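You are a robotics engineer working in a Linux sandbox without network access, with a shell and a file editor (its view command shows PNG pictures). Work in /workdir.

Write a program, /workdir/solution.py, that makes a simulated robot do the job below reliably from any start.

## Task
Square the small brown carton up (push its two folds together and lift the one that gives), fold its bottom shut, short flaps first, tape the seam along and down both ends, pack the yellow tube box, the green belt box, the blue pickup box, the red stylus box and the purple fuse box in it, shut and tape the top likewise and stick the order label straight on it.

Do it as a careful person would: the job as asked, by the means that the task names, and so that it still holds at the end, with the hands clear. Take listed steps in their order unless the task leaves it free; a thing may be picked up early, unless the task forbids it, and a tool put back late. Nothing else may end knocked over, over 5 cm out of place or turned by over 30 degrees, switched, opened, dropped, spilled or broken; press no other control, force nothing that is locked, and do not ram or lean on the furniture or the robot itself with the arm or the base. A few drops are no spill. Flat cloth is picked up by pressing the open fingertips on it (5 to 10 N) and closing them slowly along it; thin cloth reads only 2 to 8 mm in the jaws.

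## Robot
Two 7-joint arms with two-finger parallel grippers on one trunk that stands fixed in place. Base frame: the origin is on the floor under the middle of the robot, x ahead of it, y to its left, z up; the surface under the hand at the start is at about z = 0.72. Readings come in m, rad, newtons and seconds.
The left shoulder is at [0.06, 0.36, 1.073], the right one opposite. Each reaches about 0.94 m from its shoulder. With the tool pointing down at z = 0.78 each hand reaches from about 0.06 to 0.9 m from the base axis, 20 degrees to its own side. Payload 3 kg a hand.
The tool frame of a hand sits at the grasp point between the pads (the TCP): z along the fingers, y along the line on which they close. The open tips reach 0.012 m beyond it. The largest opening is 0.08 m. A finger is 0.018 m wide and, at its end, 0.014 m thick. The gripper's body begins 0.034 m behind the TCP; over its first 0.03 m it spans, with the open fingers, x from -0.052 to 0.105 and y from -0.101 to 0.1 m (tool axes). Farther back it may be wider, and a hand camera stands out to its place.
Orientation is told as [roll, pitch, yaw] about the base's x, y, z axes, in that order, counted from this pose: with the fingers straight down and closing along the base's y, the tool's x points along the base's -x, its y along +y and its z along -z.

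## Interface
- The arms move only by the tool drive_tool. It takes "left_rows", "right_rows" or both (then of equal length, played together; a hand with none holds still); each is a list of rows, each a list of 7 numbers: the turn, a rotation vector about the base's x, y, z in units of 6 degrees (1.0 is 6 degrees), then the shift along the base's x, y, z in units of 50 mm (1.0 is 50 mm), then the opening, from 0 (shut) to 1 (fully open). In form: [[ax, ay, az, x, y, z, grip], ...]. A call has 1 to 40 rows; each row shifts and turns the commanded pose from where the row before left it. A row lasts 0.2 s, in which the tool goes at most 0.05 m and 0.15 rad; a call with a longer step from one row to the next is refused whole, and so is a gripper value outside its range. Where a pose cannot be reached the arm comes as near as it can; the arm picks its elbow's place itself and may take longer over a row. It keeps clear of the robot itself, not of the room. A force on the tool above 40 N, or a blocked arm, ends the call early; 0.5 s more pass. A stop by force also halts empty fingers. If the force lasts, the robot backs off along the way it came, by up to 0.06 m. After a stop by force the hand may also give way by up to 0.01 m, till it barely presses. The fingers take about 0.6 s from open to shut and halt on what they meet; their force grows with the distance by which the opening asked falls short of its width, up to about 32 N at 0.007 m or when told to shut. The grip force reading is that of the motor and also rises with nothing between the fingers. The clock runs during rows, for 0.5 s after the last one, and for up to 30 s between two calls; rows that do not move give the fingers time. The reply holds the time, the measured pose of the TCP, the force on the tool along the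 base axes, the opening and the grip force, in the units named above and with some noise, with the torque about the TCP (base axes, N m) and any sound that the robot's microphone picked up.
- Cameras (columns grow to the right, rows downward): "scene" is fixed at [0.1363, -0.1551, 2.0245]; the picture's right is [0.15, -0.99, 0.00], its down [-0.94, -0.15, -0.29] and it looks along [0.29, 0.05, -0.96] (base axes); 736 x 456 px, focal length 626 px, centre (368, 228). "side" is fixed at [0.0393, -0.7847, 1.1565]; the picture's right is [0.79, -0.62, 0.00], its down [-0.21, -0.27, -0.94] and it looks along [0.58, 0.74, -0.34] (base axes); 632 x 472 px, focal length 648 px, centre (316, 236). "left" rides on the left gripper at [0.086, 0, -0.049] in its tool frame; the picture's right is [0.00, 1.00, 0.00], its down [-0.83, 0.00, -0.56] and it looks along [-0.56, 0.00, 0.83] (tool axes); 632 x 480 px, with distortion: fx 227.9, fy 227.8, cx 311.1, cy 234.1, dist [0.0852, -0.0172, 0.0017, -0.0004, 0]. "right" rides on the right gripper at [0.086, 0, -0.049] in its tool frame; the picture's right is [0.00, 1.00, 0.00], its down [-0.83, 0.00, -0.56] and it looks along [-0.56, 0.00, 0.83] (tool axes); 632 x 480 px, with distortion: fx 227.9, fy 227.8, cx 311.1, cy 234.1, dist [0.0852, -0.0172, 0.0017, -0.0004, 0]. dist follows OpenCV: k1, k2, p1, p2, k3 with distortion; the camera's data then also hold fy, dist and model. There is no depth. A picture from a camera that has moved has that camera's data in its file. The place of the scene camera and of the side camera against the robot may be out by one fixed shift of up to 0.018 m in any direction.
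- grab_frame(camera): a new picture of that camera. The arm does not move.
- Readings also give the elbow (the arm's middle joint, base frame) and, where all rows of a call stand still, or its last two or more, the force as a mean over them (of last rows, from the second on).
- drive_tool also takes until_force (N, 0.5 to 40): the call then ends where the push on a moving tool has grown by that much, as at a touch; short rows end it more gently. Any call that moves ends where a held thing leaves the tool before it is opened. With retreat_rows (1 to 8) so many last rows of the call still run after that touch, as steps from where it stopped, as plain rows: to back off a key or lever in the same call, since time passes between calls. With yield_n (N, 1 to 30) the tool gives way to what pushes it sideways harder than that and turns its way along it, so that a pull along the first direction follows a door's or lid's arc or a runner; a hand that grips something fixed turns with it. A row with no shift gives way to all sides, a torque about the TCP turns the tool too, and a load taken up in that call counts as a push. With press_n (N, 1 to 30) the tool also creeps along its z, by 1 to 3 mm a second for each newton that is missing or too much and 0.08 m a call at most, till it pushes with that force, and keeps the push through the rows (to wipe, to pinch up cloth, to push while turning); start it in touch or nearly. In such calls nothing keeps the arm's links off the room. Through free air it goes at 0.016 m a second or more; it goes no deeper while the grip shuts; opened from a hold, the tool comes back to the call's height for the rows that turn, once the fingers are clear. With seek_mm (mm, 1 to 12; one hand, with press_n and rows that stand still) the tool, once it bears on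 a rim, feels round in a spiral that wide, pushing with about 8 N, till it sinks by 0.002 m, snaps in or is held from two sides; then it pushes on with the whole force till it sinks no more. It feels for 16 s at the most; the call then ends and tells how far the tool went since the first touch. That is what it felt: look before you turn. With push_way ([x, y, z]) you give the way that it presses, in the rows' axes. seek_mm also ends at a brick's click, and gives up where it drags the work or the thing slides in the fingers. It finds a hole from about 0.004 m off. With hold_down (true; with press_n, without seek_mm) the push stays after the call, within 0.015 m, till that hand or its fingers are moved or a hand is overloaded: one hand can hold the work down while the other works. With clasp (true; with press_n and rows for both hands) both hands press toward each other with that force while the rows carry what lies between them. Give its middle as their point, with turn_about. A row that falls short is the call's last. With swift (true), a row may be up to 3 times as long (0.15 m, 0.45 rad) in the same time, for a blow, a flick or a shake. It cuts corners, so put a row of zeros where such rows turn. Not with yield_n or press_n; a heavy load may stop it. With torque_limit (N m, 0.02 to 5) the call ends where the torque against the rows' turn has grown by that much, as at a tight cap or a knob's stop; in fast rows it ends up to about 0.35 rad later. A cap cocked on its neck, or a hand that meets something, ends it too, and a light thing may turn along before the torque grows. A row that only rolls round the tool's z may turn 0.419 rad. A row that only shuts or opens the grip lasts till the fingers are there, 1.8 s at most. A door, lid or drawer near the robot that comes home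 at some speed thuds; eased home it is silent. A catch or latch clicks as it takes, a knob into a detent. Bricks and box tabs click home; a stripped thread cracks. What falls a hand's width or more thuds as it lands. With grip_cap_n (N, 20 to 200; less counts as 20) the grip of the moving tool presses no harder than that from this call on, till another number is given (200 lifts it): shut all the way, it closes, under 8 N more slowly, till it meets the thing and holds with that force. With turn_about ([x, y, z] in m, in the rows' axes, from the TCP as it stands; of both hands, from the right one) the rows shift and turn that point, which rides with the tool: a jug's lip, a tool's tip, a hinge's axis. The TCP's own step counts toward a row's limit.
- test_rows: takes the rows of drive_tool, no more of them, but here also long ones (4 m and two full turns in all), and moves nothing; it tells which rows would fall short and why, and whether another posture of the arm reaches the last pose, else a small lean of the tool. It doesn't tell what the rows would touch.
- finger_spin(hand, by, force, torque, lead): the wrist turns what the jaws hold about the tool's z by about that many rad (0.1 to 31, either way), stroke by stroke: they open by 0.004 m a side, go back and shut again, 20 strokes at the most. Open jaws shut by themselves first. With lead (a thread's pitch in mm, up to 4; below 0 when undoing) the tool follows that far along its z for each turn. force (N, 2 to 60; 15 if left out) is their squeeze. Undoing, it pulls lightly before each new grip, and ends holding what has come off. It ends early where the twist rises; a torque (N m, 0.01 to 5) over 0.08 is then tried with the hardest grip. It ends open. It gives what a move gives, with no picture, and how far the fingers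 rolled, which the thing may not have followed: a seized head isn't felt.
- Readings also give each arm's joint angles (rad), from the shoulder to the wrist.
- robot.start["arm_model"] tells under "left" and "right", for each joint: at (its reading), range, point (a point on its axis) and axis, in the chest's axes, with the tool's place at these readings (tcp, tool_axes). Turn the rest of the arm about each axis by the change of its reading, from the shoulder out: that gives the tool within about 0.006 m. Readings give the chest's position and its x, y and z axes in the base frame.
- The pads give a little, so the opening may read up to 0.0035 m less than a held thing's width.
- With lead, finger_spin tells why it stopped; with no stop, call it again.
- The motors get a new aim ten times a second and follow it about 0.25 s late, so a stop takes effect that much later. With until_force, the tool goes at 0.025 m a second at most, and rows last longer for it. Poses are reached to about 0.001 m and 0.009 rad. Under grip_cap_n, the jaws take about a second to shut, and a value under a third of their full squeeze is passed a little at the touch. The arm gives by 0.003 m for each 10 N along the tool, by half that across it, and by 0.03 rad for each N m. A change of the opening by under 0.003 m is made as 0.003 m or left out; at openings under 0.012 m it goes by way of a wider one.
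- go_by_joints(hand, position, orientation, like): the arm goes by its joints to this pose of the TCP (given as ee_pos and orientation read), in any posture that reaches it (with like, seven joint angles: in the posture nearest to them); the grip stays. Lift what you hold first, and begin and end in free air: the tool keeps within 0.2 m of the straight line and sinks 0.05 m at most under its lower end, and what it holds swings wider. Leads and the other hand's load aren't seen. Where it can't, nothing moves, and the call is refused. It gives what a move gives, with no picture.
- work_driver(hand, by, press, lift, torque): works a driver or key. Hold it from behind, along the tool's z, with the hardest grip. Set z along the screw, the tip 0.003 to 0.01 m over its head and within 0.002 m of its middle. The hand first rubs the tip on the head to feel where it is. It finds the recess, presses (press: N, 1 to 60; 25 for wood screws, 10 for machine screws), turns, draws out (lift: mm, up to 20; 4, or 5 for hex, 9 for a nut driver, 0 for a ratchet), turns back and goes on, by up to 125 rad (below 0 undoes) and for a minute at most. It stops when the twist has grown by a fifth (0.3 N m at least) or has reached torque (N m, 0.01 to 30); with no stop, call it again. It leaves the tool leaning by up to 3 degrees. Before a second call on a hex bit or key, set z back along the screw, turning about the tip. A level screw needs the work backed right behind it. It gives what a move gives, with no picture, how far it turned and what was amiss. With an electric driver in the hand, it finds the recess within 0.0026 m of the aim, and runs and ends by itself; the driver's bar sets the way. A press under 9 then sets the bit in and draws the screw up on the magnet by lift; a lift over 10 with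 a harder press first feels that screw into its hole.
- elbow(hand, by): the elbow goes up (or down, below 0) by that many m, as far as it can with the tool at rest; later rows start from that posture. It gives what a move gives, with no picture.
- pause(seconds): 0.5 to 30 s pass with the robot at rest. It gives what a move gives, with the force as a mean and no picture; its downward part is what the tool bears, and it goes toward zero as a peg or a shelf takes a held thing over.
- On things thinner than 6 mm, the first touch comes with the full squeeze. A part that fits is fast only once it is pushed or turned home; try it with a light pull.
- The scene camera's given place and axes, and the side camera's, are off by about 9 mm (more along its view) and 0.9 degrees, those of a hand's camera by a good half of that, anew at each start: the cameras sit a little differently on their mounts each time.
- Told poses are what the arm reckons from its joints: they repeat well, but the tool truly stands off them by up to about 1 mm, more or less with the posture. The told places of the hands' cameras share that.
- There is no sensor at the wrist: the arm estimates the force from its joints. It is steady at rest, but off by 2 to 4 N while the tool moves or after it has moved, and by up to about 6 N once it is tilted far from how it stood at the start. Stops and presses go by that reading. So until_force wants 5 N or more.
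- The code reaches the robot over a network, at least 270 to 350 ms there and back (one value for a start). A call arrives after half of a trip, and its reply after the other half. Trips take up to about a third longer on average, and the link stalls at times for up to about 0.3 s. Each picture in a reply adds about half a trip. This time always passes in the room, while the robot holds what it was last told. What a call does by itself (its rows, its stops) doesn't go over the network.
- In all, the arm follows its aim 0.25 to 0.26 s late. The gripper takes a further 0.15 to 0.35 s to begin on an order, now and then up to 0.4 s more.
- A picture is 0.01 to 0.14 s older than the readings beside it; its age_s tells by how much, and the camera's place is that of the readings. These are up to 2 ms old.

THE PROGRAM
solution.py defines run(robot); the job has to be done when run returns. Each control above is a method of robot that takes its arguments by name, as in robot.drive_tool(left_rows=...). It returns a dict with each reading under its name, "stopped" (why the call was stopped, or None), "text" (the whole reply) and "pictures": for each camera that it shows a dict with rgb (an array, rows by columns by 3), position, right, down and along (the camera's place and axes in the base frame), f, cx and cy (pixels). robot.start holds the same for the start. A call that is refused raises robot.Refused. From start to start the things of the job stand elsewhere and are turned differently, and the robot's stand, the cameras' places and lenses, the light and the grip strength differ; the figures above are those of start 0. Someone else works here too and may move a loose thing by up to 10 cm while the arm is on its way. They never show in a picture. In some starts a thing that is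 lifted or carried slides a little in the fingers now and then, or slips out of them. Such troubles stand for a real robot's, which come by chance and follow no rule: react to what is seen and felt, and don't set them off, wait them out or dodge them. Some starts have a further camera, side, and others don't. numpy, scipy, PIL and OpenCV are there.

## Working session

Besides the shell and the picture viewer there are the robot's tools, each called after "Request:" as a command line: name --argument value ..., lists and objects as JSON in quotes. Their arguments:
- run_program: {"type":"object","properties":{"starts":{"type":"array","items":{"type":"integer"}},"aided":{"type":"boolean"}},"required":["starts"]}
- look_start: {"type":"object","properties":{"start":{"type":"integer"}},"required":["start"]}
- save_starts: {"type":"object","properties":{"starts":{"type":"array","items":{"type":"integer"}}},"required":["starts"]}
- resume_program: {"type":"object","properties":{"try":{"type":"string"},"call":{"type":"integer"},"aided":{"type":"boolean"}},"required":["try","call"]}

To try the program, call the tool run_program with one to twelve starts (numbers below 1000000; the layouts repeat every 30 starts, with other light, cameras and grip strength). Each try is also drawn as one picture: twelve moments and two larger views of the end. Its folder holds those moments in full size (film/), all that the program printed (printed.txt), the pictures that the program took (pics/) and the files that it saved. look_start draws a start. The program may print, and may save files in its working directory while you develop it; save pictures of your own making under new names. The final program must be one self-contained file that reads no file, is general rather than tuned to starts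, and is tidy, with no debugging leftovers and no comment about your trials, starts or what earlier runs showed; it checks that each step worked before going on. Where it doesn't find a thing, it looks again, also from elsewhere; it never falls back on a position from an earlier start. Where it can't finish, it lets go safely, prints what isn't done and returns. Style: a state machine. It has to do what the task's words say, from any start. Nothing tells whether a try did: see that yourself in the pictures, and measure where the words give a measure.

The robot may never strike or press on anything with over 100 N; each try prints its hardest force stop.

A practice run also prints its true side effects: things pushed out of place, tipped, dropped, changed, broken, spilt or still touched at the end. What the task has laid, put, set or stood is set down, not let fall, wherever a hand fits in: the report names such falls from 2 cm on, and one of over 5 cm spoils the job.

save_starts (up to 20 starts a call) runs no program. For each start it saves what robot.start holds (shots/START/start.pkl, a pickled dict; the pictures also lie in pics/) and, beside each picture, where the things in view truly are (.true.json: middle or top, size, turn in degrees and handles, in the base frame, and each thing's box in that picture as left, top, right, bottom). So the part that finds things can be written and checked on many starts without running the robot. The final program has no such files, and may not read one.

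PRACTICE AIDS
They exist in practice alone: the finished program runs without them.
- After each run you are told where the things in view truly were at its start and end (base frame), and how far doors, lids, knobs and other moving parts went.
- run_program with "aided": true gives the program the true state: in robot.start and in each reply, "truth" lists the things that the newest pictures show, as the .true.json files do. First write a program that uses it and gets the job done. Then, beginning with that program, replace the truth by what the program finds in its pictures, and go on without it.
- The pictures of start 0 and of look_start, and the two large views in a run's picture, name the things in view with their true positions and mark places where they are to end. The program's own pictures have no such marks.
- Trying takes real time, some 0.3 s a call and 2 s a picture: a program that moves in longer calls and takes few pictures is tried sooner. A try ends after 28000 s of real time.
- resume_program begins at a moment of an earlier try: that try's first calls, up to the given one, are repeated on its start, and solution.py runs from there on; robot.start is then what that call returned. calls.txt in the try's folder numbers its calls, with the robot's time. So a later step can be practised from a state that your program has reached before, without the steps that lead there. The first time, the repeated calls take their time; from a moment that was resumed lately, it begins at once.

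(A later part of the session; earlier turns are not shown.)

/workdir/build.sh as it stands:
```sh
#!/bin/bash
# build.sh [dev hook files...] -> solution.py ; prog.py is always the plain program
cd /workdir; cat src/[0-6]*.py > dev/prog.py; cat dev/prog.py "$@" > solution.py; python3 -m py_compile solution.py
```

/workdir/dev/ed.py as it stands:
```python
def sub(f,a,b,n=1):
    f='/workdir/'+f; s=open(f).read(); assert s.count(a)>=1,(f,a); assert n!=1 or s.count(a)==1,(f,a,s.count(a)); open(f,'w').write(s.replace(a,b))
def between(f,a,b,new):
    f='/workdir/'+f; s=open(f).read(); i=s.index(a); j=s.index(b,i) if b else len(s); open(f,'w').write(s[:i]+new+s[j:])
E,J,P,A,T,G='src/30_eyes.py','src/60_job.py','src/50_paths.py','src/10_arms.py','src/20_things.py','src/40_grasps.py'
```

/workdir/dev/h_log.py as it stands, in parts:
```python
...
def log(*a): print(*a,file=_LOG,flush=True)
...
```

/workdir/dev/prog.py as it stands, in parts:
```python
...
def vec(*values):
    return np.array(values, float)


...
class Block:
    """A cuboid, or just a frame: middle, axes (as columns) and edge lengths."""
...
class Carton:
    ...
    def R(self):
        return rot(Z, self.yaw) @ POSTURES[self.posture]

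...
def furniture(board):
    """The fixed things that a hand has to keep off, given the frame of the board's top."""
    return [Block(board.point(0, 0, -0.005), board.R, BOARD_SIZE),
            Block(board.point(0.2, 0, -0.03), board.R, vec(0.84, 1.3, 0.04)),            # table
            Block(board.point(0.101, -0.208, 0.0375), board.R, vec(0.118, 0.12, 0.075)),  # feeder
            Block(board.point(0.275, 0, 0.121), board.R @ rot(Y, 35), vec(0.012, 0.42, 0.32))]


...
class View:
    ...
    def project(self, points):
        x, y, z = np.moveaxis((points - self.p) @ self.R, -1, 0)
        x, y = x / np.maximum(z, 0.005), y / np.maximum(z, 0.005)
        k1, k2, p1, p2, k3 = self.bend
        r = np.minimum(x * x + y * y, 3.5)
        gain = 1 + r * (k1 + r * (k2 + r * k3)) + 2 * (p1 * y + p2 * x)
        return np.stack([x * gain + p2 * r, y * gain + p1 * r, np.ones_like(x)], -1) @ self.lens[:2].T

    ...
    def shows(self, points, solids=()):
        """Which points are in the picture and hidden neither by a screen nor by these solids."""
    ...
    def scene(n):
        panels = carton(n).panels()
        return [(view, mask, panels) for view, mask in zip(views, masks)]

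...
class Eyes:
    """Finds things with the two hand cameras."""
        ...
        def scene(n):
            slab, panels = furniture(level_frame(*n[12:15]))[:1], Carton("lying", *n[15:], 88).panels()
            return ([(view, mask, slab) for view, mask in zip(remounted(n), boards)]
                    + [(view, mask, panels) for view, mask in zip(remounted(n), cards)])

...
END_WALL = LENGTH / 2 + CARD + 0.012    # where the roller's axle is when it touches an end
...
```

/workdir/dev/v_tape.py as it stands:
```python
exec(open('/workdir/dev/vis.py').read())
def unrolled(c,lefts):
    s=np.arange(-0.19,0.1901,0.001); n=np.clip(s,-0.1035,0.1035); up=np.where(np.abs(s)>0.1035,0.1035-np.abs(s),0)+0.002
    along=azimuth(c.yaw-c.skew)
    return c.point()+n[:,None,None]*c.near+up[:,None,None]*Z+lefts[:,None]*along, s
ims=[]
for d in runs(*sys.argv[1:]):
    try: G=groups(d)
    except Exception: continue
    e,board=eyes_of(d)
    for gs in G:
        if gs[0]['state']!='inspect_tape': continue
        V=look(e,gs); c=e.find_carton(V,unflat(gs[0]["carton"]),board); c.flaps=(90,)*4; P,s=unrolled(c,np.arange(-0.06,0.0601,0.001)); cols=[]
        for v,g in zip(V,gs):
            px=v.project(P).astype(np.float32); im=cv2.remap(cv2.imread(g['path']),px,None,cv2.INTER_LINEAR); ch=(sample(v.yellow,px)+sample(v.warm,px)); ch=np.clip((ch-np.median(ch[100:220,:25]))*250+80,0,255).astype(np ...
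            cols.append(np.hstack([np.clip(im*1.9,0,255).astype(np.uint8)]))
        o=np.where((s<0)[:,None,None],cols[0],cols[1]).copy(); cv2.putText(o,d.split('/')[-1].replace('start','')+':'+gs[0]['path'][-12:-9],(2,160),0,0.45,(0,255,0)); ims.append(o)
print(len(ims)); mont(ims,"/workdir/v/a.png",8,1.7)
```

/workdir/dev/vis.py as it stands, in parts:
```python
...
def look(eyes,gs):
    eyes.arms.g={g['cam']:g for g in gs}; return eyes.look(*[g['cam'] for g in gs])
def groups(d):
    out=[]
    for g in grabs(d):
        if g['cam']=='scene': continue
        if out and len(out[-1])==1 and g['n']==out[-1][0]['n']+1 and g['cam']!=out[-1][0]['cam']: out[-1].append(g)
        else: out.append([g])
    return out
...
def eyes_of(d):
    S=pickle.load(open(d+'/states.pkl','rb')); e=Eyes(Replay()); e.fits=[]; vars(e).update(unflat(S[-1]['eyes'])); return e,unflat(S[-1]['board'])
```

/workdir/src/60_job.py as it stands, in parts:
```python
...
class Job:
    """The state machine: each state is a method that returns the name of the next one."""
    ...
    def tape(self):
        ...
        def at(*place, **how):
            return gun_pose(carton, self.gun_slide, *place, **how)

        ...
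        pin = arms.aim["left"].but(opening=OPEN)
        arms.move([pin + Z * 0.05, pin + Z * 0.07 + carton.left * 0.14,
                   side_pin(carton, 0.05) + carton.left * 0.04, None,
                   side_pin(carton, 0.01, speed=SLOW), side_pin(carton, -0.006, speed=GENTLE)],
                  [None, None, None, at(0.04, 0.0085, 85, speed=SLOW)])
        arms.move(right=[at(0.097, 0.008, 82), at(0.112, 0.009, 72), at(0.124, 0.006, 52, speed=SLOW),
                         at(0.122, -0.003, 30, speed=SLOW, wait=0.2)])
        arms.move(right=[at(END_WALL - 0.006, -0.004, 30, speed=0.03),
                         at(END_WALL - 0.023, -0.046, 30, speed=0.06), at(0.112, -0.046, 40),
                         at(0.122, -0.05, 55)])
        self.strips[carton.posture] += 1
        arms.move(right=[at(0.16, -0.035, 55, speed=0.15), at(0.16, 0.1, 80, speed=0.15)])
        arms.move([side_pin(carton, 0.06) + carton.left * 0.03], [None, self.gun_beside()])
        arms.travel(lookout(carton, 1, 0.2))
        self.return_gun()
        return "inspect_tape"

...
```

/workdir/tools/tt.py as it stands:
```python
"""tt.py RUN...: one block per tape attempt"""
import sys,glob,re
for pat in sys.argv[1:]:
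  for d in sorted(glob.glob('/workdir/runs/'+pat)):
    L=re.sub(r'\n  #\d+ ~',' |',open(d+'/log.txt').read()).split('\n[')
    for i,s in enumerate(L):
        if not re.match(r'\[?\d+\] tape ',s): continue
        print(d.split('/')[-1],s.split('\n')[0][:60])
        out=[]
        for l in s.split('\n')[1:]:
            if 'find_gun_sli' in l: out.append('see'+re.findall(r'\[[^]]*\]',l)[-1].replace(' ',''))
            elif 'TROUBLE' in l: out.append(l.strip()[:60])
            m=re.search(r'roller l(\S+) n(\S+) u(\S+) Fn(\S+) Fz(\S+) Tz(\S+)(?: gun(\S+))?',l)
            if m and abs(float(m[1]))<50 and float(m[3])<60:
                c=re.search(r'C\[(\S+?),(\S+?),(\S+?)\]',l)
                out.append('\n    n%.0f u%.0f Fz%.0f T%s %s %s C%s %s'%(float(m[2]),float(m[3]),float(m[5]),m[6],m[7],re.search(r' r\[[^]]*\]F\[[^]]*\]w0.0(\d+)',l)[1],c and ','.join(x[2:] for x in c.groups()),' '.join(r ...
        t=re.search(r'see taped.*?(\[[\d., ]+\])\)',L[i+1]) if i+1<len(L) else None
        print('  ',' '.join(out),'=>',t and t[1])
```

```bash
cd /workdir && export OMP_NUM_THREADS=1 && python tools/tt.py '068_*'; python dev/v_tape.py 068; tail -1 runs/068_start1/log.txt; sed -n '1,32p' runs/068_start1/log.txt | cut -c1-260
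```

```text
068_start1 10] tape t=142 inverted 0.606 0.023 y91.8 s3 [90 88 90 90]
   
    n-136 u41 Fz1 T-0.18 [27,-17,15] 218 C607,.047,841  see[-0.2,0.0,0.9] 
    n-105 u19 Fz1 T-0.12 [30,-18,16] 218 C607,.046,841 rip  
    n-49 u16 Fz11 T-0.09 [30,-17,16] 218 C607,.046,841 rip  
    n40 u15 Fz12 T-0.06 [29,-17,16] 218 C607,.047,841 rip  
    n121 u-1 Fz-0 T0.05 [30,-17,16] 218 C607,.047,841 rip  
    n121 u-48 Fz1 T0.05 [32,-13,16] 244 C608,.047,841 rip  => [8.8, 45.0, 46.3, 44.5, 41.8, 20.3]
1
END t=217 grip 22.4
[0] survey t=0 None
  #1 t3 drive l[0.4404,0.141,1.0603]F[-1,0,1]w0.0799 r[0.4405,-0.3194,1.0602]F[0,0,0]w0.0799  C[0.635,0.118,0.732]y-90t0 bbf0 bw178 fbf0 lbf0 ltf0 lw2 rbf-0
  #1 ~ le[0.4,1.0,0.3][0.0,0.1,-0.2] re[0.5,0.6,0.2][0.0,0.0,0.0]
  #4 t8 drive l[0.6324,0.1823,0.9795]F[0,-2,0]w0.0799 r[0.6329,-0.1167,0.9797]F[-1,1,1]w0.0799  C[0.635,0.118,0.732]y-90t0 bw178 lbf0 ltf0 lw2 rbf-0 rtf-0 rw2
  #4 ~ le[-1.2,-2.0,-0.5][-0.4,-0.2,0.2] re[-0.7,-1.0,-0.3][0.1,0.2,-0.0]
  #7 t14 drive l[0.5874,0.2438,0.9697]F[-1,0,1]w0.0799 r[0.5725,-0.1973,0.9795]F[-1,0,1]w0.0799  C[0.635,0.118,0.732]y-90t0 fbf0 lbf0 ltf0 lw2 rbf-0 rw2
  #7 ~ le[1.1,1.0,-0.3][-0.1,0.2,0.0] re[0.8,0.7,-0.5][0.0,0.0,0.2]
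  see find_box s0.82 [0.82, 0.8] 1s ('yellow', [85.6, 28.9, 74.2], 'yaw64', 'tilt21', 'h0.034', [-0.8, 2.6, -0.2], 63.0, 23)
  see find_box s0.53 [0.53, 0.55, 0.41, 0.41, 0.32, 0.32, 0.45, 0.48] 5s ('green ', [70.3, 30.8, 74.1], 'yaw89', 'tilt0', 'h0.022', [-2.2, 3.2, 0.0], -90.0, 0)
  see find_box s0.96 [0.96] 1s ('blue p', [53.7, 40.0, 74.4], 'yaw98', 'tilt19', 'h0.034', [-1.1, 2.0, -0.9], 97.0, 20)
  see find_box s0.67 [0.67, 0.67, 0.52, 0.52, 0.68, 0.68] 2s ('red st', [61.8, 27.2, 74.3], 'yaw-180', 'tilt0', 'h0.026', [-1.6, 1.7, 0.0], -90.0, 0)
  see find_box s0.78 [0.78, 0.78] 1s ('purple', [56.2, 30.1, 74.1], 'yaw64', 'tilt0', 'h0.022', [-0.5, 1.4, 0.0], -116.0, 0)
[1] square t=14 lying 0.634 0.051 y-0.0 s88 [0 0 0 0]
  #10 t30 drive l[0.6345,0.2316,0.7447]F[-1,0,1]w0.0 r[0.6196,-0.0852,0.7566]F[-2,1,2]w0.0799  C[0.635,0.118,0.732]y-90t0 bbf0 bw178 ltf0 lw2 rbf-0 rtf-0 rw2
  #10 ~ le[0.2,-0.4,0.2][-0.2,-0.2,0.2] re[0.3,0.1,0.0][-0.2,0.1,-0.3]
  #11 t36 drive l[0.6358,0.1864,0.7473]F[0,2,-1]w0.0 r[0.6198,-0.0846,0.8474]F[-1,-2,1]w0.0799 stopped in row 27 (right hand): the force on the tool passed its limit at 40 N (the readings are from after the stop); the commanded pose is now the measured one C[0
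  TROUBLE stopped in row 27 (right hand): the force on the tool passed its limit at 40 N (the readings are from after the stop); the commanded pose is now the measured one
  #12 t42 drive l[0.6352,0.2076,1.0501]F[-1,-1,1]w0.0099  C[0.636,0.111,0.732]y-90t0 bbf0 btf0 bw164 rbf0 rtf-0 rw16
  #12 ~ le[-0.2,-2.4,0.1][-0.1,0.4,-0.2]
  #13 t45 drive r[0.6214,-0.0949,1.051]F[-1,0,1]w0.0799  C[0.636,0.111,0.732]y-90t0 bbf0 btf0 bw164 lbf0 ltf0 lw16 rbf0 rw16
  #13 ~ re[1.4,-1.3,1.0][0.1,-0.3,-0.4]
[2] assess t=45 lying 0.634 0.051 y-0.0 s88 [0 0 0 0]
  #14 t48 drive l[0.6345,0.2007,0.9804]F[-1,-1,1]w0.0799 r[0.634,-0.0988,0.9802]F[-1,1,2]w0.0799  C[0.636,0.111,0.732]y-90t0 bbf0 btf0 bw164 lbf0 ltf0 lw16 rbf0 rw16
  #14 ~ le[0.2,0.2,0.4][-0.2,0.0,-0.0] re[-0.3,0.7,0.2][-0.1,0.1,0.7]
  see find_carton s0.86 [0.86] 0s ('lying', 'lying', [-0.5, -0.2], [0.2, 0.1], [0, 0, 0, 0], [0, 0, 0, 0])
[3] square t=48 lying 0.635 0.046 y0.2 s74 [0 0 0 0]
  #17 t56 drive l[0.6344,0.2249,0.7441]F[-1,-1,2]w0.0 r[0.6204,-0.0881,0.7893]F[-1,0,1]w0.0799  C[0.636,0.111,0.732]y-90t0 bbf0 bw164 lbf0 ltf0 lw16 rbf0 rtf-0 rw16
  #17 ~ le[-0.3,0.1,-0.4][0.0,0.0,-0.2] re[-0.6,-0.3,0.4][0.0,0.1,-0.3]
  #18 t65 drive l[0.633,0.1908,0.8382]F[-1,-1,-1]w0.0 r[0.6219,-0.0114,0.8801]F[0,-1,9]w0.0799  C[0.637,0.023,0.732]y-90t0 bbf0 btf0 bw79 lbf0 ltf0 lw101 rbf0 rw101
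  #19 t74 drive l[0.6334,0.2111,0.9082]F[-1,0,-1]w0.0 r[0.6209,-0.052,0.9326]F[-1,1,1]w0.0799  C[0.637,0.025,0.732]y-90t0 bbf0 btf0 bw95 lbf0 ltf0 lw85 rbf0 rw85
  #19 ~ le[-1.4,0.2,-0.2][-0.1,-0.0,-0.0] re[0.0,0.0,0.5][0.1,0.2,-0.4]
[4] assess t=74 lying 0.636 0.014 y0.2 s5 [0 0 0 0]
```

View /workdir/v/a.png

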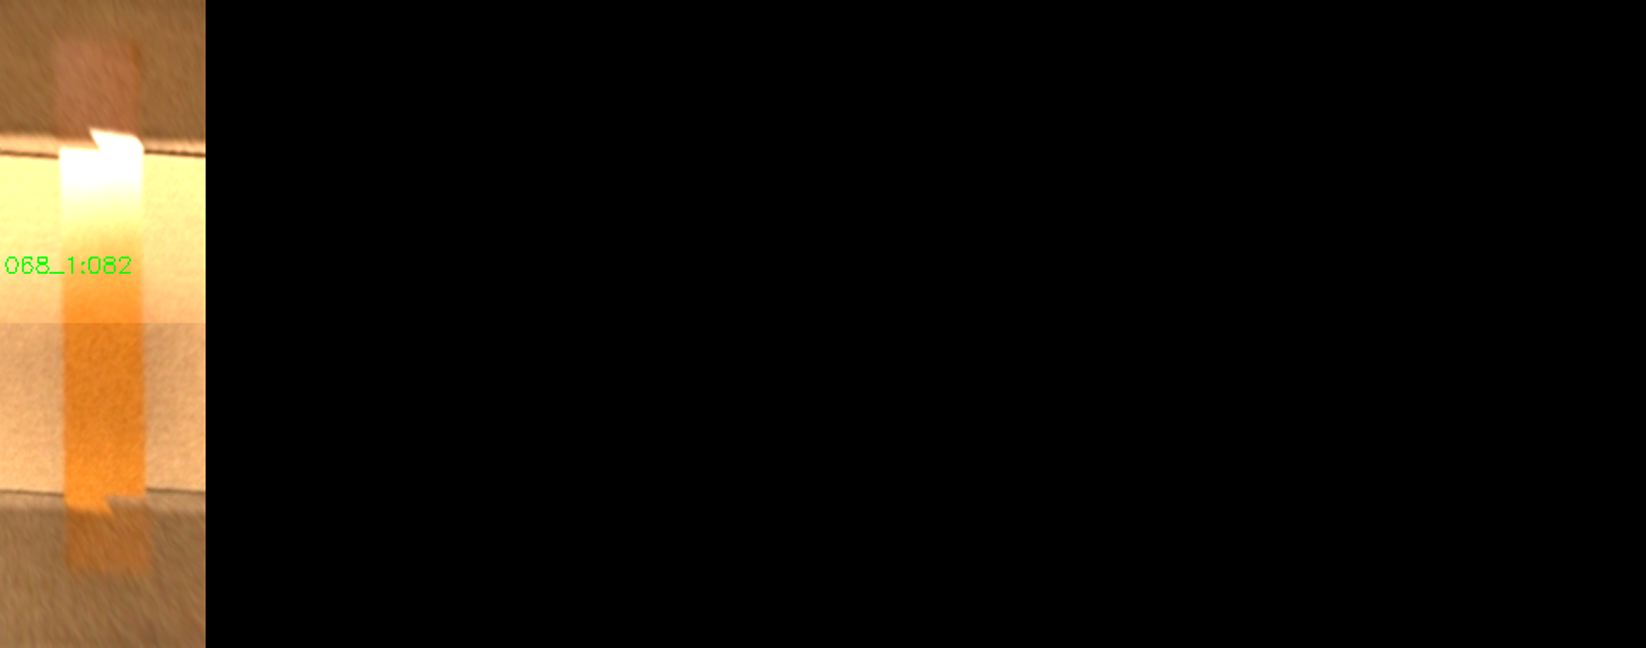

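```bash
cd /workdir && python - <<'EOF'
import cv2,numpy as np,glob
ims=[]
for s in (20,3,25):
    f=glob.glob(f'/workdir/shots/{s}/pics/*scene.png')
    if f: ims.append(cv2.imread(f[0]))
print(len(ims),ims[0].shape)
im=ims[1]
cv2.imwrite('v/a.png',cv2.resize(im[0:260,180:560],None,fx=4,fy=4,interpolation=cv2.INTER_CUBIC))
EOF
```

```text
3 (456, 736, 3)
```

View /workdir/v/a.png

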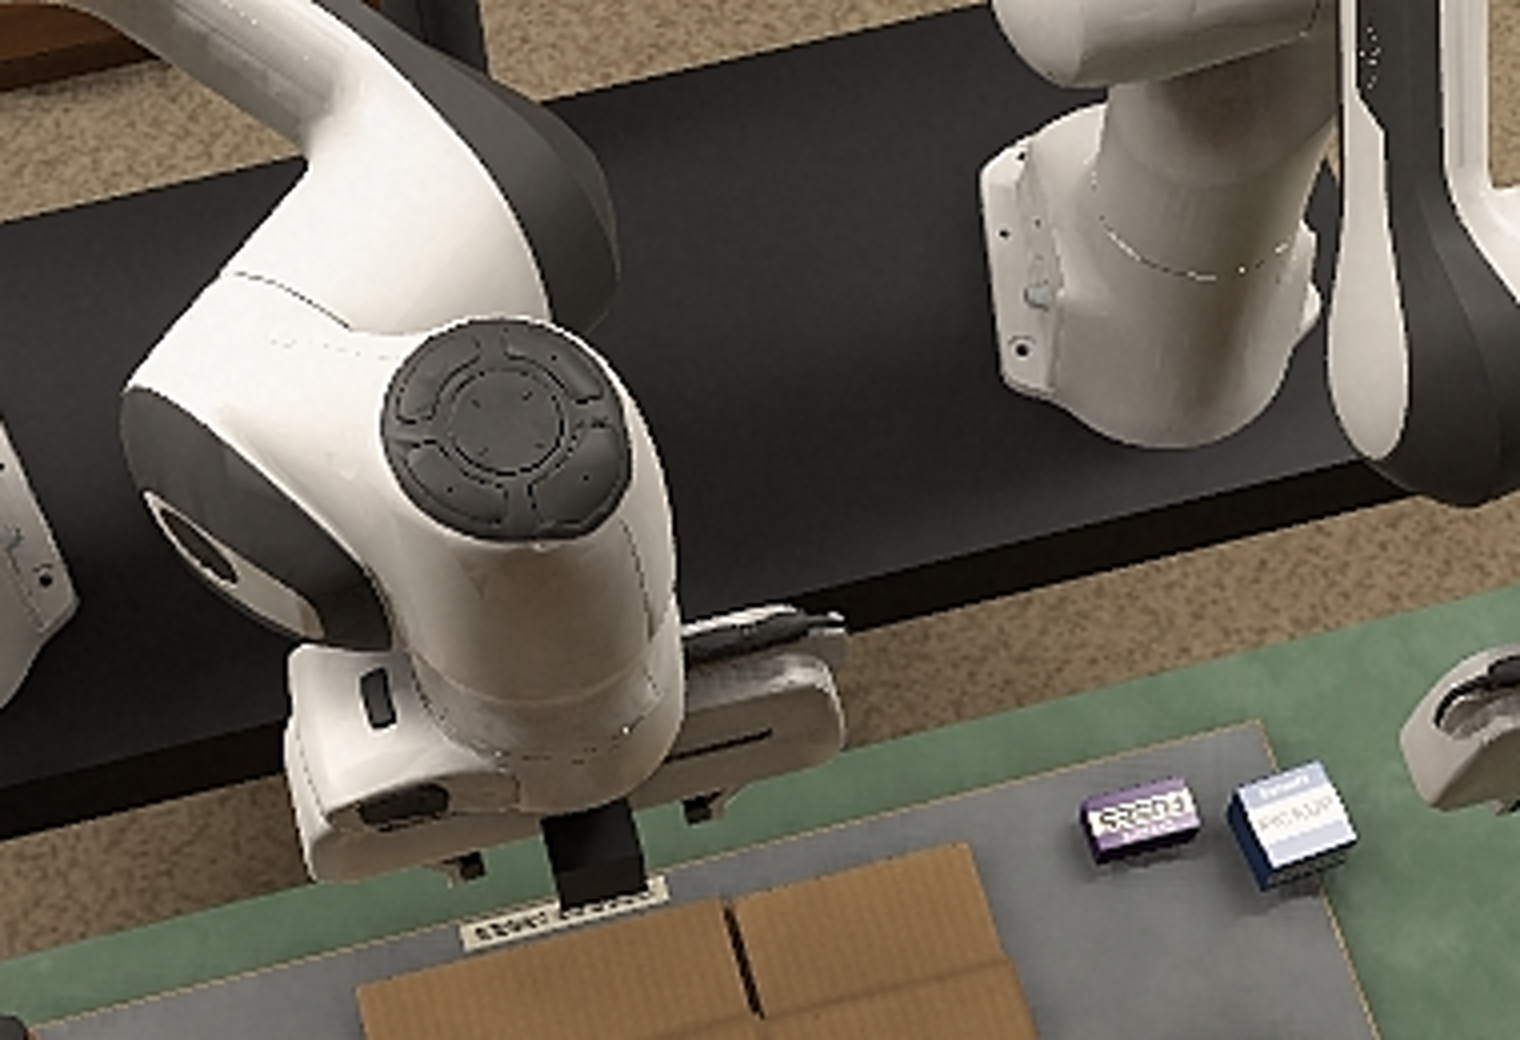

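```bash
cd /workdir && export OMP_NUM_THREADS=1 && cat dev/vis.py | head -40; python - <<'EOF'
exec(open('/workdir/dev/vis.py').read())
d='/workdir/runs/064_start23'
e,board=eyes_of(d); L=furniture(board)[3]
u,w=np.meshgrid(np.arange(0.21,-0.21,-0.0005),np.arange(0.16,-0.16,-0.0005))
P=L.p+u[...,None]*L.R[:,1]+w[...,None]*L.R[:,2]
best=[]
for gs in groups(d):
    for v,g in zip(look(e,gs),gs):
        sh=v.shows(P[::40,::40].reshape(-1,3)).mean(); px=v.project(P[::80,::80].reshape(-1,3)); ar=cv2.contourArea(cv2.convexHull(np.clip(px,0,632).astype(np.float32)))
        best.append((sh*ar*(sh>0.7),g['path'],v))
best.sort(key=lambda t:-t[0]); ims=[]
for s,p,v in best[:2]:
    print(s,p); ims.append(cv2.remap(cv2.imread(p),v.project(P).astype(np.float32),None,cv2.INTER_CUBIC))
cv2.imwrite('/workdir/v/a.png',np.hstack(ims))
EOF
```

```text
"""Replays recorded pictures through the program's Eyes."""
import sys,os,pickle,time,glob; sys.path.insert(0,'/workdir')
from dev.data import *
exec(open('/workdir/dev/prog.py').read()); exec(open('/workdir/dev/h_truth.py').read().split('class TrueEyes')[0])
def unflat(o):
    if isinstance(o,tuple) and len(o)==2 and o[0] in ('Block','Carton','Pose'): return globals()[o[0]](**{k:unflat(v) for k,v in o[1].items()})
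    if isinstance(o,dict): return {k:unflat(v) for k,v in o.items()}
    return o
class Replay:
    def __init__(s): s.robot=s; s.g={}
    def grab_frame(s,camera): return {'pictures':{camera:pic(s.g[camera]['path'])}}
    def pose(s,h): return unflat(next(iter(s.g.values()))['aim'])[h]
    def width(s,h): return s.pose(h).opening or 0.02
def look(eyes,gs):
    eyes.arms.g={g['cam']:g for g in gs}; return eyes.look(*[g['cam'] for g in gs])
def groups(d):
    out=[]
    for g in grabs(d):
        if g['cam']=='scene': continue
        if out and len(out[-1])==1 and g['n']==out[-1][0]['n']+1 and g['cam']!=out[-1][0]['cam']: out[-1].append(g)
        else: out.append([g])
    return out
def surveyed(*pre):
    for d in runs(*(pre or ('05','06','07','08'))):
        try: G=groups(d)
        except Exception: continue
        if len(G)>=3 and all(g[0]['state']=='survey' and len(g)==2 for g in G[:3]): yield d,G
def calibrated(d,G,fresh=False):
    f='/workdir/cal/'+d.split('/')[-1]+'.pkl'; e=Eyes(Replay())
    if fresh or not os.path.exists(f):
        v=look(e,G[0]); b0=e.find_board(v); v+=look(e,G[1])+look(e,G[2]); _,b,c=e.calibrate(v,b0)
        pickle.dump((e.mounts,e.casts,vars(b0),vars(b),c and vars(c)),open(f,'wb'))
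    e.mounts,e.casts,b0,b,c=pickle.load(open(f,'rb'))
    return e,Block(**b0),Block(**b),c and Carton(**c)
def draw(view,g,solids,color=(0,255,255),free=True,im=None,scale=1):
    if im is None: im=cv2.resize(cv2.imread(g['path']),None,fx=scale,fy=scale,interpolation=cv2.INTER_CUBIC)
    for p in contours(view,solids,free=free)[1]: cv2.circle(im,tuple(((p+0.5)*scale*8).astype(int).tolist()),6,color,-1,cv2.LINE_AA,3)
    return im
from tools.mont import mont

39043.59812810803 /workdir/runs/064_start23/pics/023_left.png
26271.088849474934 /workdir/runs/064_start23/pics/221_left.png
```

View /workdir/v/a.png

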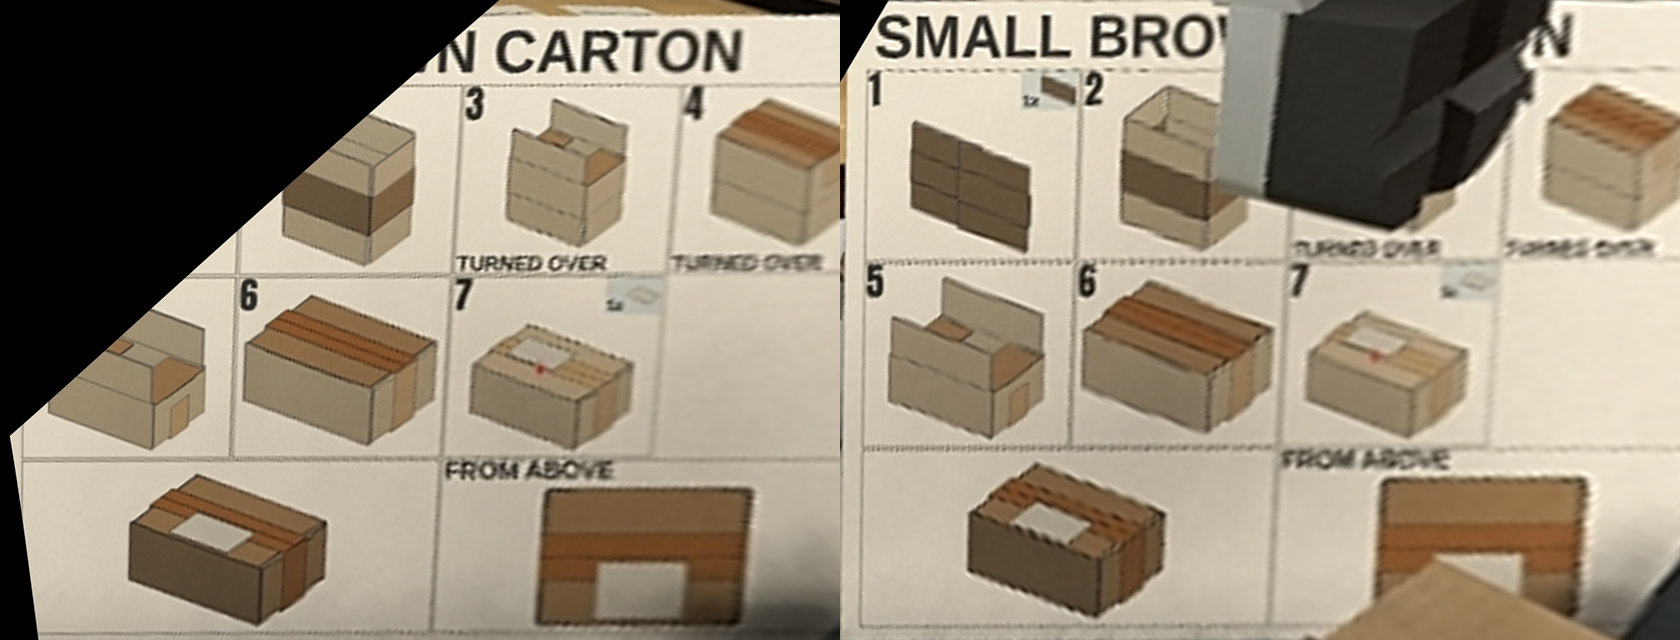

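```bash
cd /workdir && python - <<'EOF'
exec(open('dev/ed.py').read())
sub(J,'''at(END_WALL - 0.023, -0.046, 30, speed=0.06), at(0.112, -0.046, 40),
                         at(0.122, -0.05, 55)])''','''at(END_WALL - 0.024, -0.052, 30, speed=0.07, wait=0.2),
                         at(0.112, -0.048, 40), at(0.122, -0.05, 55)])''')
import re,glob
for d in sorted(glob.glob('runs/0[56]*')):
    try: L=open(d+'/log.txt').read().split('\n[')
    except Exception: continue
    out=[]
    for s in L:
        if re.match(r'\[?\d+\] square ',s):
            h=s.split('\n')[0].split()
            m=re.search(r'l(\[\S+\])F(\S+?)w\S+ r(\[\S+\])F(\S+?)w\S+ stopped in row (\d+) \((\w+)',s)
            a=re.findall(r' lw(\d+)',s)
            out.append(h[7]+(' STOP row%s %s rz%s lw%s'%(m[5],m[6],m[3].split(',')[2][:-1],a[1:2]) if m else ' ok'))
    if out: print(d[5:],' | '.join(out))
EOF
```

```text
051_start0 s88 ok
051_start3 s88 STOP row32 right rz0.8785 lw['75']
051_start9 s88 ok
052_start1 s88 ok
052_start3 s88 ok
053_start3 s88 ok
053_start6 s88 ok
057_start1 s88 ok
057_start12 s88 STOP row21 right rz0.8401 lw['40'] | s77 ok
057_start18 s88 STOP row21 left rz0.8361 lw['35']
057_start26 s88 ok
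057_start3 s88 ok
057_start6 s88 STOP row6 right rz0.8457 lw['112']
058_start1 s88 ok
058_start12 s88 ok
059_start1 s88 ok
059_start13 s88 ok
059_start26 s88 STOP row40 left rz0.8794 lw['75']
059_start4 s88 ok
059_start6 s88 ok
060_start1 s88 ok
060_start26 s88 ok
060_start3 s88 ok
060_start4 s88 ok
060_start42 s88 STOP row29 right rz0.8552 lw['51'] | s72 ok
061_start1 s88 ok
061_start17 s88 STOP row22 left rz0.8194 lw['2'] | s88 STOP row4 right rz0.8785 lw['78'] | s54 ok
061_start23 s88 ok
061_start3 s88 ok
061_start4 s88 ok
061_start58 s88 ok
061_start6 s88 STOP row2 right rz0.878 lw['77'] | s60 ok
064_start1 s88 ok
064_start11 s88 ok
064_start13 s87 ok
064_start14 s88 STOP row40 right rz0.8774 lw['73'] | s60 ok
064_start2 s88 ok
064_start20 s88 STOP row23 right rz0.8242 lw['29'] | s84 ok
064_start23 s88 ok
064_start3 s87 STOP row40 right rz0.8782 lw['74'] | s62 ok
064_start6 s88 ok
064_start9 s88 ok
065_start1 s88 STOP row3 right rz0.8775 lw['78'] | s61 ok
065_start6 s88 ok
066_start1 s88 ok
066_start13 s87 ok
068_start1 s88 STOP row27 right rz0.8474 lw['47'] | s74 ok
```

```bash
cd /workdir && cat > dev/h_opt.py <<'EOF'

STOP_AT=('assess',None); MAX_TROUBLES=4; STEPWISE=('square',)
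Job.in_the_way=lambda s,b: False
Eyes.find_box=lambda s,*a: Block(vec(0,0,0),np.eye(3),vec(1,1,1))
EOF
./build.sh dev/h_log.py dev/h_opt.py
```

```text
(no output)
```

Request:
run_program --starts '[1,3,17,20]' --aided true

```text
start 1: the program ran to its end; ended at 61 s after 36 calls; force stops 0; side effects: none; picture: runs/069_start1/film.png
truly, at the start (base frame, m): small brown carton middle [0.635, 0.118, 0.732], turned -90.0 degrees; yellow tube box middle [0.857, 0.286, 0.742], turned 63.0 degrees; small brown carton inside top [0.598, 0.117, 0.801], turned -90.0 degrees; green belt box middle [0.705, 0.305, 0.741], turned -90.0 degrees; blue pickup box middle [0.538, 0.398, 0.745], turned 97.0 degrees; red stylus box middle [0.62, 0.27, 0.743], turned -90.0 degrees; purple fuse box middle [0.562, 0.3, 0.741], turned -116.0 degrees; order label middle [0.723, -0.208, 0.805], turned -90.0 degrees; small brown carton back bottom flap middle [0.557, -0.017, 0.74], turned to 0.0 degrees (shut 90.0, open 0.0); small brown carton right bottom flap middle [0.561, -0.05, 0.734], turned to -0.0 degrees (shut 90.0, open 0.0); small brown carton back wall middle [0.635, -0.017, 0.74], turned to 178.0 degrees (shut 90.0, open 0.0); small brown carton front bottom flap middle [0.557, 0.118, 0.732], turned to 0.0 degrees (shut 90.0, open 0.0); small brown carton left bottom flap middle [0.561, 0.15, 0.738], turned to 0.0 degrees (shut 90.0, open 0.0); packing job board middle [0.66, 0.0, 0.725], turned -90.0 degrees; small brown carton back top flap middle [0.713, -0.017, 0.74], turned to 0.0 degrees (shut 90.0, open 0.0); small brown carton left wall middle [0.635, 0.15, 0.738], turned to 2.0 degrees (shut 90.0, open 0.0)
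truly, at the end (base frame, m): small brown carton middle [0.636, 0.028, 0.732], turned -90.0 degrees; yellow tube box middle [0.857, 0.286, 0.742], turned 64.0 degrees; small brown carton inside top [0.599, 0.028, 0.801], turned -90.0 degrees; green belt box middle [0.705, 0.305, 0.741], turned -90.0 degrees; blue pickup box middle [0.538, 0.398, 0.745], turned 97.0 degrees; red stylus box middle [0.62, 0.27, 0.743], turned -90.0 degrees; purple fuse box middle [0.562, 0.3, 0.741], turned -116.0 degrees; order label middle [0.723, -0.208, 0.805], turned -90.0 degrees; small brown carton back wall middle [0.636, 0.022, 0.87], turned to 92.6 degrees (shut 90.0, open 0.0); small brown carton back bottom flap middle [0.558, 0.022, 0.87], turned to 0.0 degrees (shut 90.0, open 0.0); small brown carton back top flap middle [0.713, 0.021, 0.87], turned to 0.0 degrees (shut 90.0, open 0.0); small brown carton right wall middle [0.635, -0.077, 0.801], turned to 87.4 degrees (shut 90.0, open 0.0); small brown carton left wall middle [0.636, 0.127, 0.801], turned to 87.4 degrees (shut 90.0, open 0.0); small brown carton right bottom flap middle [0.561, -0.077, 0.801], turned to -0.0 degrees (shut 90.0, open 0.0); small brown carton left bottom flap middle [0.563, 0.127, 0.801], turned to 0.0 degrees (shut 90.0, open 0.0); small brown carton left top flap middle [0.71, 0.126, 0.801], turned to 0.0 degrees (shut 90.0, open 0.0)
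truly, parts that move: small brown carton back bottom flap turns from 90 (shut) to 0 (open) degrees: 0 at the start, 0 to 0 on the way, 0 at the end; small brown carton right bottom flap turns from 90 (shut) to 0 (open) degrees: -0 at the start, -0 to -0 on the way, -0 at the end; small brown carton back wall turns from 90 (shut) to 0 (open) degrees: 178 at the start, 46.1 to 178 on the way, 92.6 at the end; small brown carton front bottom flap turns from 90 (shut) to 0 (open) degrees: 0 at the start, 0 to 0.4 on the way, 0.4 at the end; small brown carton left bottom flap turns from 90 (shut) to 0 (open) degrees: 0 at the start, 0 to 0 on the way, 0 at the end; small brown carton back top flap turns from 90 (shut) to 0 (open) degrees: 0 at the start, 0 to 0 on the way, 0 at the end; small brown carton left wall turns from 90 (shut) to 0 (open) degrees: 2 at the start, 2 to 133.9 on the way, 87.4 at the end; small brown carton left top flap turns from 90 (shut) to 0 (open) degrees: 0 at the start, 0 to 0 on the way, 0 at the end

start 3: the program ran to its end; ended at 58 s after 36 calls; force stops 0; side effects: none; picture: runs/069_start3/film.png
truly, at the start (base frame, m): small brown carton middle [0.435, 0.068, 0.732], turned -90.0 degrees; yellow tube box middle [0.585, 0.255, 0.747], turned -90.0 degrees; small brown carton inside top [0.398, 0.067, 0.801], turned -90.0 degrees; green belt box middle [0.505, 0.255, 0.741], turned -90.0 degrees; blue pickup box middle [0.366, 0.329, 0.747], turned 95.0 degrees; red stylus box middle [0.651, 0.192, 0.733], turned 96.0 degrees; purple fuse box middle [0.34, 0.255, 0.741], turned -90.0 degrees; order label middle [0.523, -0.258, 0.805], turned -90.0 degrees; small brown carton back wall middle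 [0.435, -0.067, 0.74], turned to 178.0 degrees (shut 90.0, open 0.0); small brown carton back bottom flap middle [0.357, -0.067, 0.74], turned to 0.0 degrees (shut 90.0, open 0.0); small brown carton back top flap middle [0.513, -0.067, 0.74], turned to 0.0 degrees (shut 90.0, open 0.0); packing job board middle [0.46, -0.05, 0.725], turned -90.0 degrees; small brown carton front bottom flap middle [0.357, 0.068, 0.732], turned to 0.0 degrees (shut 90.0, open 0.0); small brown carton left wall middle [0.435, 0.1, 0.738], turned to 2.0 degrees (shut 90.0, open 0.0); small brown carton left bottom flap middle [0.361, 0.1, 0.738], turned to 0.0 degrees (shut 90.0, open 0.0); small brown carton front top flap middle [0.513, 0.068, 0.732], turned to 0.0 degrees (shut 90.0, open 0.0)
truly, at the end (base frame, m): small brown carton middle [0.437, -0.025, 0.732], turned -90.0 degrees; yellow tube box middle [0.585, 0.255, 0.747], turned -90.0 degrees; small brown carton inside top [0.4, -0.025, 0.801], turned -90.0 degrees; green belt box middle [0.505, 0.255, 0.741], turned -90.0 degrees; blue pickup box middle [0.366, 0.329, 0.747], turned 95.0 degrees; red stylus box middle [0.651, 0.192, 0.733], turned 96.0 degrees; purple fuse box middle [0.34, 0.255, 0.741], turned -90.0 degrees; order label middle [0.523, -0.258, 0.805], turned -90.0 degrees; small brown carton back wall middle [0.437, -0.03, 0.87], turned to 91.9 degrees (shut 90.0, open 0.0); small brown carton back bottom flap middle [0.359, -0.029, 0.87], turned to 0.0 degrees (shut 90.0, open 0.0); small brown carton back top flap middle [0.514, -0.03, 0.87], turned to 0.0 degrees (shut 90.0, open 0.0); small brown carton right wall middle [0.436, -0.129, 0.801], turned to 88.1 degrees (shut 90.0, open 0.0); small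 brown carton left wall middle [0.438, 0.074, 0.801], turned to 88.1 degrees (shut 90.0, open 0.0); small brown carton right bottom flap middle [0.362, -0.129, 0.801], turned to -0.0 degrees (shut 90.0, open 0.0); small brown carton left bottom flap middle [0.364, 0.075, 0.801], turned to 0.0 degrees (shut 90.0, open 0.0); small brown carton left top flap middle [0.511, 0.074, 0.801], turned to 0.0 degrees (shut 90.0, open 0.0)
truly, parts that move: small brown carton back wall turns from 90 (shut) to 0 (open) degrees: 178 at the start, 45.6 to 178 on the way, 91.9 at the end; small brown carton back bottom flap turns from 90 (shut) to 0 (open) degrees: 0 at the start, 0 to 0 on the way, 0 at the end; small brown carton back top flap turns from 90 (shut) to 0 (open) degrees: 0 at the start, 0 to 0 on the way, 0 at the end; small brown carton front bottom flap turns from 90 (shut) to 0 (open) degrees: 0 at the start, 0 to 0.2 on the way, 0.2 at the end; small brown carton left wall turns from 90 (shut) to 0 (open) degrees: 2 at the start, 2 to 134.4 on the way, 88.1 at the end; small brown carton left bottom flap turns from 90 (shut) to 0 (open) degrees: 0 at the start, 0 to 0 on the way, 0 at the end; small brown carton front top flap turns from 90 (shut) to 0 (open) degrees: 0 at the start, 0 to 0 on the way, 0 at the end; small brown carton left top flap turns from 90 (shut) to 0 (open) degrees: 0 at the start, 0 to 0 on the way, 0 at the end

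start 17: the program ran to its end; ended at 39 s after 23 calls; force stops 1, the hardest at 40 N; side effects: none; picture: runs/069_start17/film.png
truly, at the start (base frame, m): small brown carton middle [0.533, 0.059, 0.732], turned -90.0 degrees; yellow tube box middle [0.764, 0.254, 0.737], turned 95.0 degrees; small brown carton inside top [0.496, 0.059, 0.801], turned -90.0 degrees; green belt box middle [0.602, 0.246, 0.741], turned -90.0 degrees; blue pickup box middle [0.517, 0.291, 0.747], turned -90.0 degrees; red stylus box middle [0.518, 0.211, 0.743], turned -90.0 degrees; purple fuse box middle [0.449, 0.233, 0.741], turned -73.0 degrees; order label middle [0.621, -0.267, 0.805], turned -90.0 degrees; small brown carton back wall middle [0.533, -0.076, 0.74], turned to 178.0 degrees (shut 90.0, open 0.0); small brown carton back top flap middle [0.611, -0.076, 0.74], turned to 0.0 degrees (shut 90.0, open 0.0); small brown carton back bottom flap middle [0.456, -0.076, 0.74], turned to 0.0 degrees (shut 90.0, open 0.0); packing job board middle [0.558, -0.059, 0.725], turned -90.0 degrees; label feeder middle [0.659, -0.266, 0.767], turned -90.0 degrees; small brown carton front top flap middle [0.61, 0.059, 0.732], turned to 0.0 degrees (shut 90.0, open 0.0); small brown carton front bottom flap middle [0.455, 0.059, 0.732], turned to 0.0 degrees (shut 90.0, open 0.0); small brown carton left wall middle [0.533, 0.091, 0.738], turned to 2.0 degrees (shut 90.0, open 0.0)
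truly, at the end (base frame, m): small brown carton middle [0.53, 0.062, 0.732], turned -90.0 degrees; yellow tube box middle [0.764, 0.254, 0.737], turned 95.0 degrees; small brown carton inside top [0.493, 0.062, 0.801], turned -90.0 degrees; green belt box middle [0.602, 0.246, 0.741], turned -90.0 degrees; blue pickup box middle [0.517, 0.291, 0.747], turned -90.0 degrees; red stylus box middle [0.518, 0.211, 0.743], turned -90.0 degrees; purple fuse box middle [0.449, 0.233, 0.741], turned -73.0 degrees; order label middle [0.622, -0.267, 0.805], turned -90.0 degrees; small brown carton back wall middle [0.531, -0.072, 0.752], turned to 173.0 degrees (shut 90.0, open 0.0); small brown carton left wall middle [0.53, 0.095, 0.744], turned to 7.0 degrees (shut 90.0, open 0.0); small brown carton back bottom flap middle [0.454, -0.072, 0.752], turned to 0.0 degrees (shut 90.0, open 0.0); small brown carton left top flap middle [0.604, 0.096, 0.744], turned to 0.2 degrees (shut 90.0, open 0.0); small brown carton back top flap middle [0.609, -0.071, 0.752], turned to 0.1 degrees (shut 90.0, open 0.0); small brown carton left bottom flap middle [0.456, 0.095, 0.744], turned to 0.2 degrees (shut 90.0, open 0.0); label feeder middle [0.66, -0.266, 0.767], turned -90.0 degrees; packing job board middle [0.558, -0.059, 0.725], turned -90.0 degrees
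truly, parts that move: small brown carton back wall turns from 90 (shut) to 0 (open) degrees: 178 at the start, 148 to 178 on the way, 173 at the end; small brown carton back top flap turns from 90 (shut) to 0 (open) degrees: 0 at the start, 0 to 0.1 on the way, 0.1 at the end; small brown carton back bottom flap turns from 90 (shut) to 0 (open) degrees: 0 at the start, 0 to 0 on the way, 0 at the end; small brown carton front top flap turns from 90 (shut) to 0 (open) degrees: 0 at the start, 0 to 0 on the way, 0 at the end; small brown carton front bottom flap turns from 90 (shut) to 0 (open) degrees: 0 at the start, 0 to 0 on the way, 0 at the end; small brown carton left wall turns from 90 (shut) to 0 (open) degrees: 2 at the start, 2 to 32 on the way, 7 at the end; small brown carton left bottom flap turns from 90 (shut) to 0 (open) degrees: 0 at the start, 0 to 0.2 on the way, 0.2 at the end; small brown carton left top flap turns from 90 (shut) to 0 (open) degrees: 0 at the start, 0 to 0.2 on the way, 0.2 at the end
In 'square': stopped in row 4 (right hand): the force on the tool passed its limit at 40 N (the readings are from after the stop); the commanded pose is now the measured one

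start 20: the program ran to its end; ended at 60 s after 36 calls; force stops 0; side effects: none; picture: runs/069_start20/film.png
truly, at the start (base frame, m): small brown carton middle [0.485, 0.118, 0.732], turned -90.0 degrees; yellow tube box middle [0.635, 0.305, 0.747], turned -90.0 degrees; small brown carton inside top [0.448, 0.117, 0.801], turned -90.0 degrees; green belt box middle [0.555, 0.305, 0.741], turned -90.0 degrees; blue pickup box middle [0.47, 0.35, 0.747], turned -90.0 degrees; red stylus box middle [0.47, 0.27, 0.743], turned -90.0 degrees; purple fuse box middle [0.39, 0.305, 0.741], turned -90.0 degrees; order label middle [0.573, -0.208, 0.805], turned -90.0 degrees; carton leaflet middle [0.783, 0.0, 0.853], turned -90.0 degrees; small brown carton back top flap middle [0.563, -0.017, 0.74], turned to 0.0 degrees (shut 90.0, open 0.0); small brown carton back wall middle [0.485, -0.017, 0.74], turned to 178.0 degrees (shut 90.0, open 0.0); packing job board middle [0.51, 0.0, 0.725], turned -90.0 degrees; small brown carton front top flap middle [0.563, 0.118, 0.732], turned to 0.0 degrees (shut 90.0, open 0.0); small brown carton left top flap middle [0.559, 0.15, 0.738], turned to 0.0 degrees (shut 90.0, open 0.0); label feeder middle [0.611, -0.208, 0.767], turned -90.0 degrees; small brown carton left wall middle [0.485, 0.15, 0.738], turned to 2.0 degrees (shut 90.0, open 0.0)
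truly, at the end (base frame, m): small brown carton middle [0.486, 0.022, 0.732], turned -91.0 degrees; yellow tube box middle [0.635, 0.305, 0.747], turned -90.0 degrees; small brown carton inside top [0.449, 0.023, 0.801], turned -91.0 degrees; green belt box middle [0.555, 0.305, 0.741], turned -90.0 degrees; blue pickup box middle [0.47, 0.35, 0.747], turned -90.0 degrees; red stylus box middle [0.47, 0.27, 0.743], turned -90.0 degrees; purple fuse box middle [0.39, 0.305, 0.741], turned -90.0 degrees; order label middle [0.573, -0.208, 0.805], turned -90.0 degrees; small brown carton back wall middle [0.486, 0.019, 0.87], turned to 91.4 degrees (shut 90.0, open 0.0); small brown carton back bottom flap middle [0.408, 0.02, 0.87], turned to 0.0 degrees (shut 90.0, open 0.0); small brown carton back top flap middle [0.563, 0.019, 0.87], turned to 0.0 degrees (shut 90.0, open 0.0); small brown carton right wall middle [0.485, -0.081, 0.801], turned to 88.6 degrees (shut 90.0, open 0.0); small brown carton left wall middle [0.487, 0.123, 0.801], turned to 88.6 degrees (shut 90.0, open 0.0); small brown carton right bottom flap middle [0.411, -0.08, 0.801], turned to 0.0 degrees (shut 90.0, open 0.0); small brown carton left bottom flap middle [0.413, 0.123, 0.801], turned to -0.0 degrees (shut 90.0, open 0.0); small brown carton left top flap middle [0.56, 0.122, 0.801], turned to 0.0 degrees (shut 90.0, open 0.0)
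truly, parts that move: small brown carton back top flap turns from 90 (shut) to 0 (open) degrees: 0 at the start, 0 to 0 on the way, 0 at the end; small brown carton back wall turns from 90 (shut) to 0 (open) degrees: 178 at the start, 45.1 to 178 on the way, 91.4 at the end; small brown carton front top flap turns from 90 (shut) to 0 (open) degrees: 0 at the start, 0 to 0 on the way, 0 at the end; small brown carton left top flap turns from 90 (shut) to 0 (open) degrees: 0 at the start, 0 to 0 on the way, 0 at the end; small brown carton left wall turns from 90 (shut) to 0 (open) degrees: 2 at the start, 2 to 134.9 on the way, 88.6 at the end; small brown carton left bottom flap turns from 90 (shut) to 0 (open) degrees: 0 at the start, 0 to 0 on the way, -0 at the end; small brown carton front bottom flap turns from 90 (shut) to 0 (open) degrees: 0 at the start, 0 to 0.1 on the way, 0.1 at the end; small brown carton back bottom flap turns from 90 (shut) to 0 (open) degrees: 0 at the start, 0 to 0 on the way, 0 at the end
```

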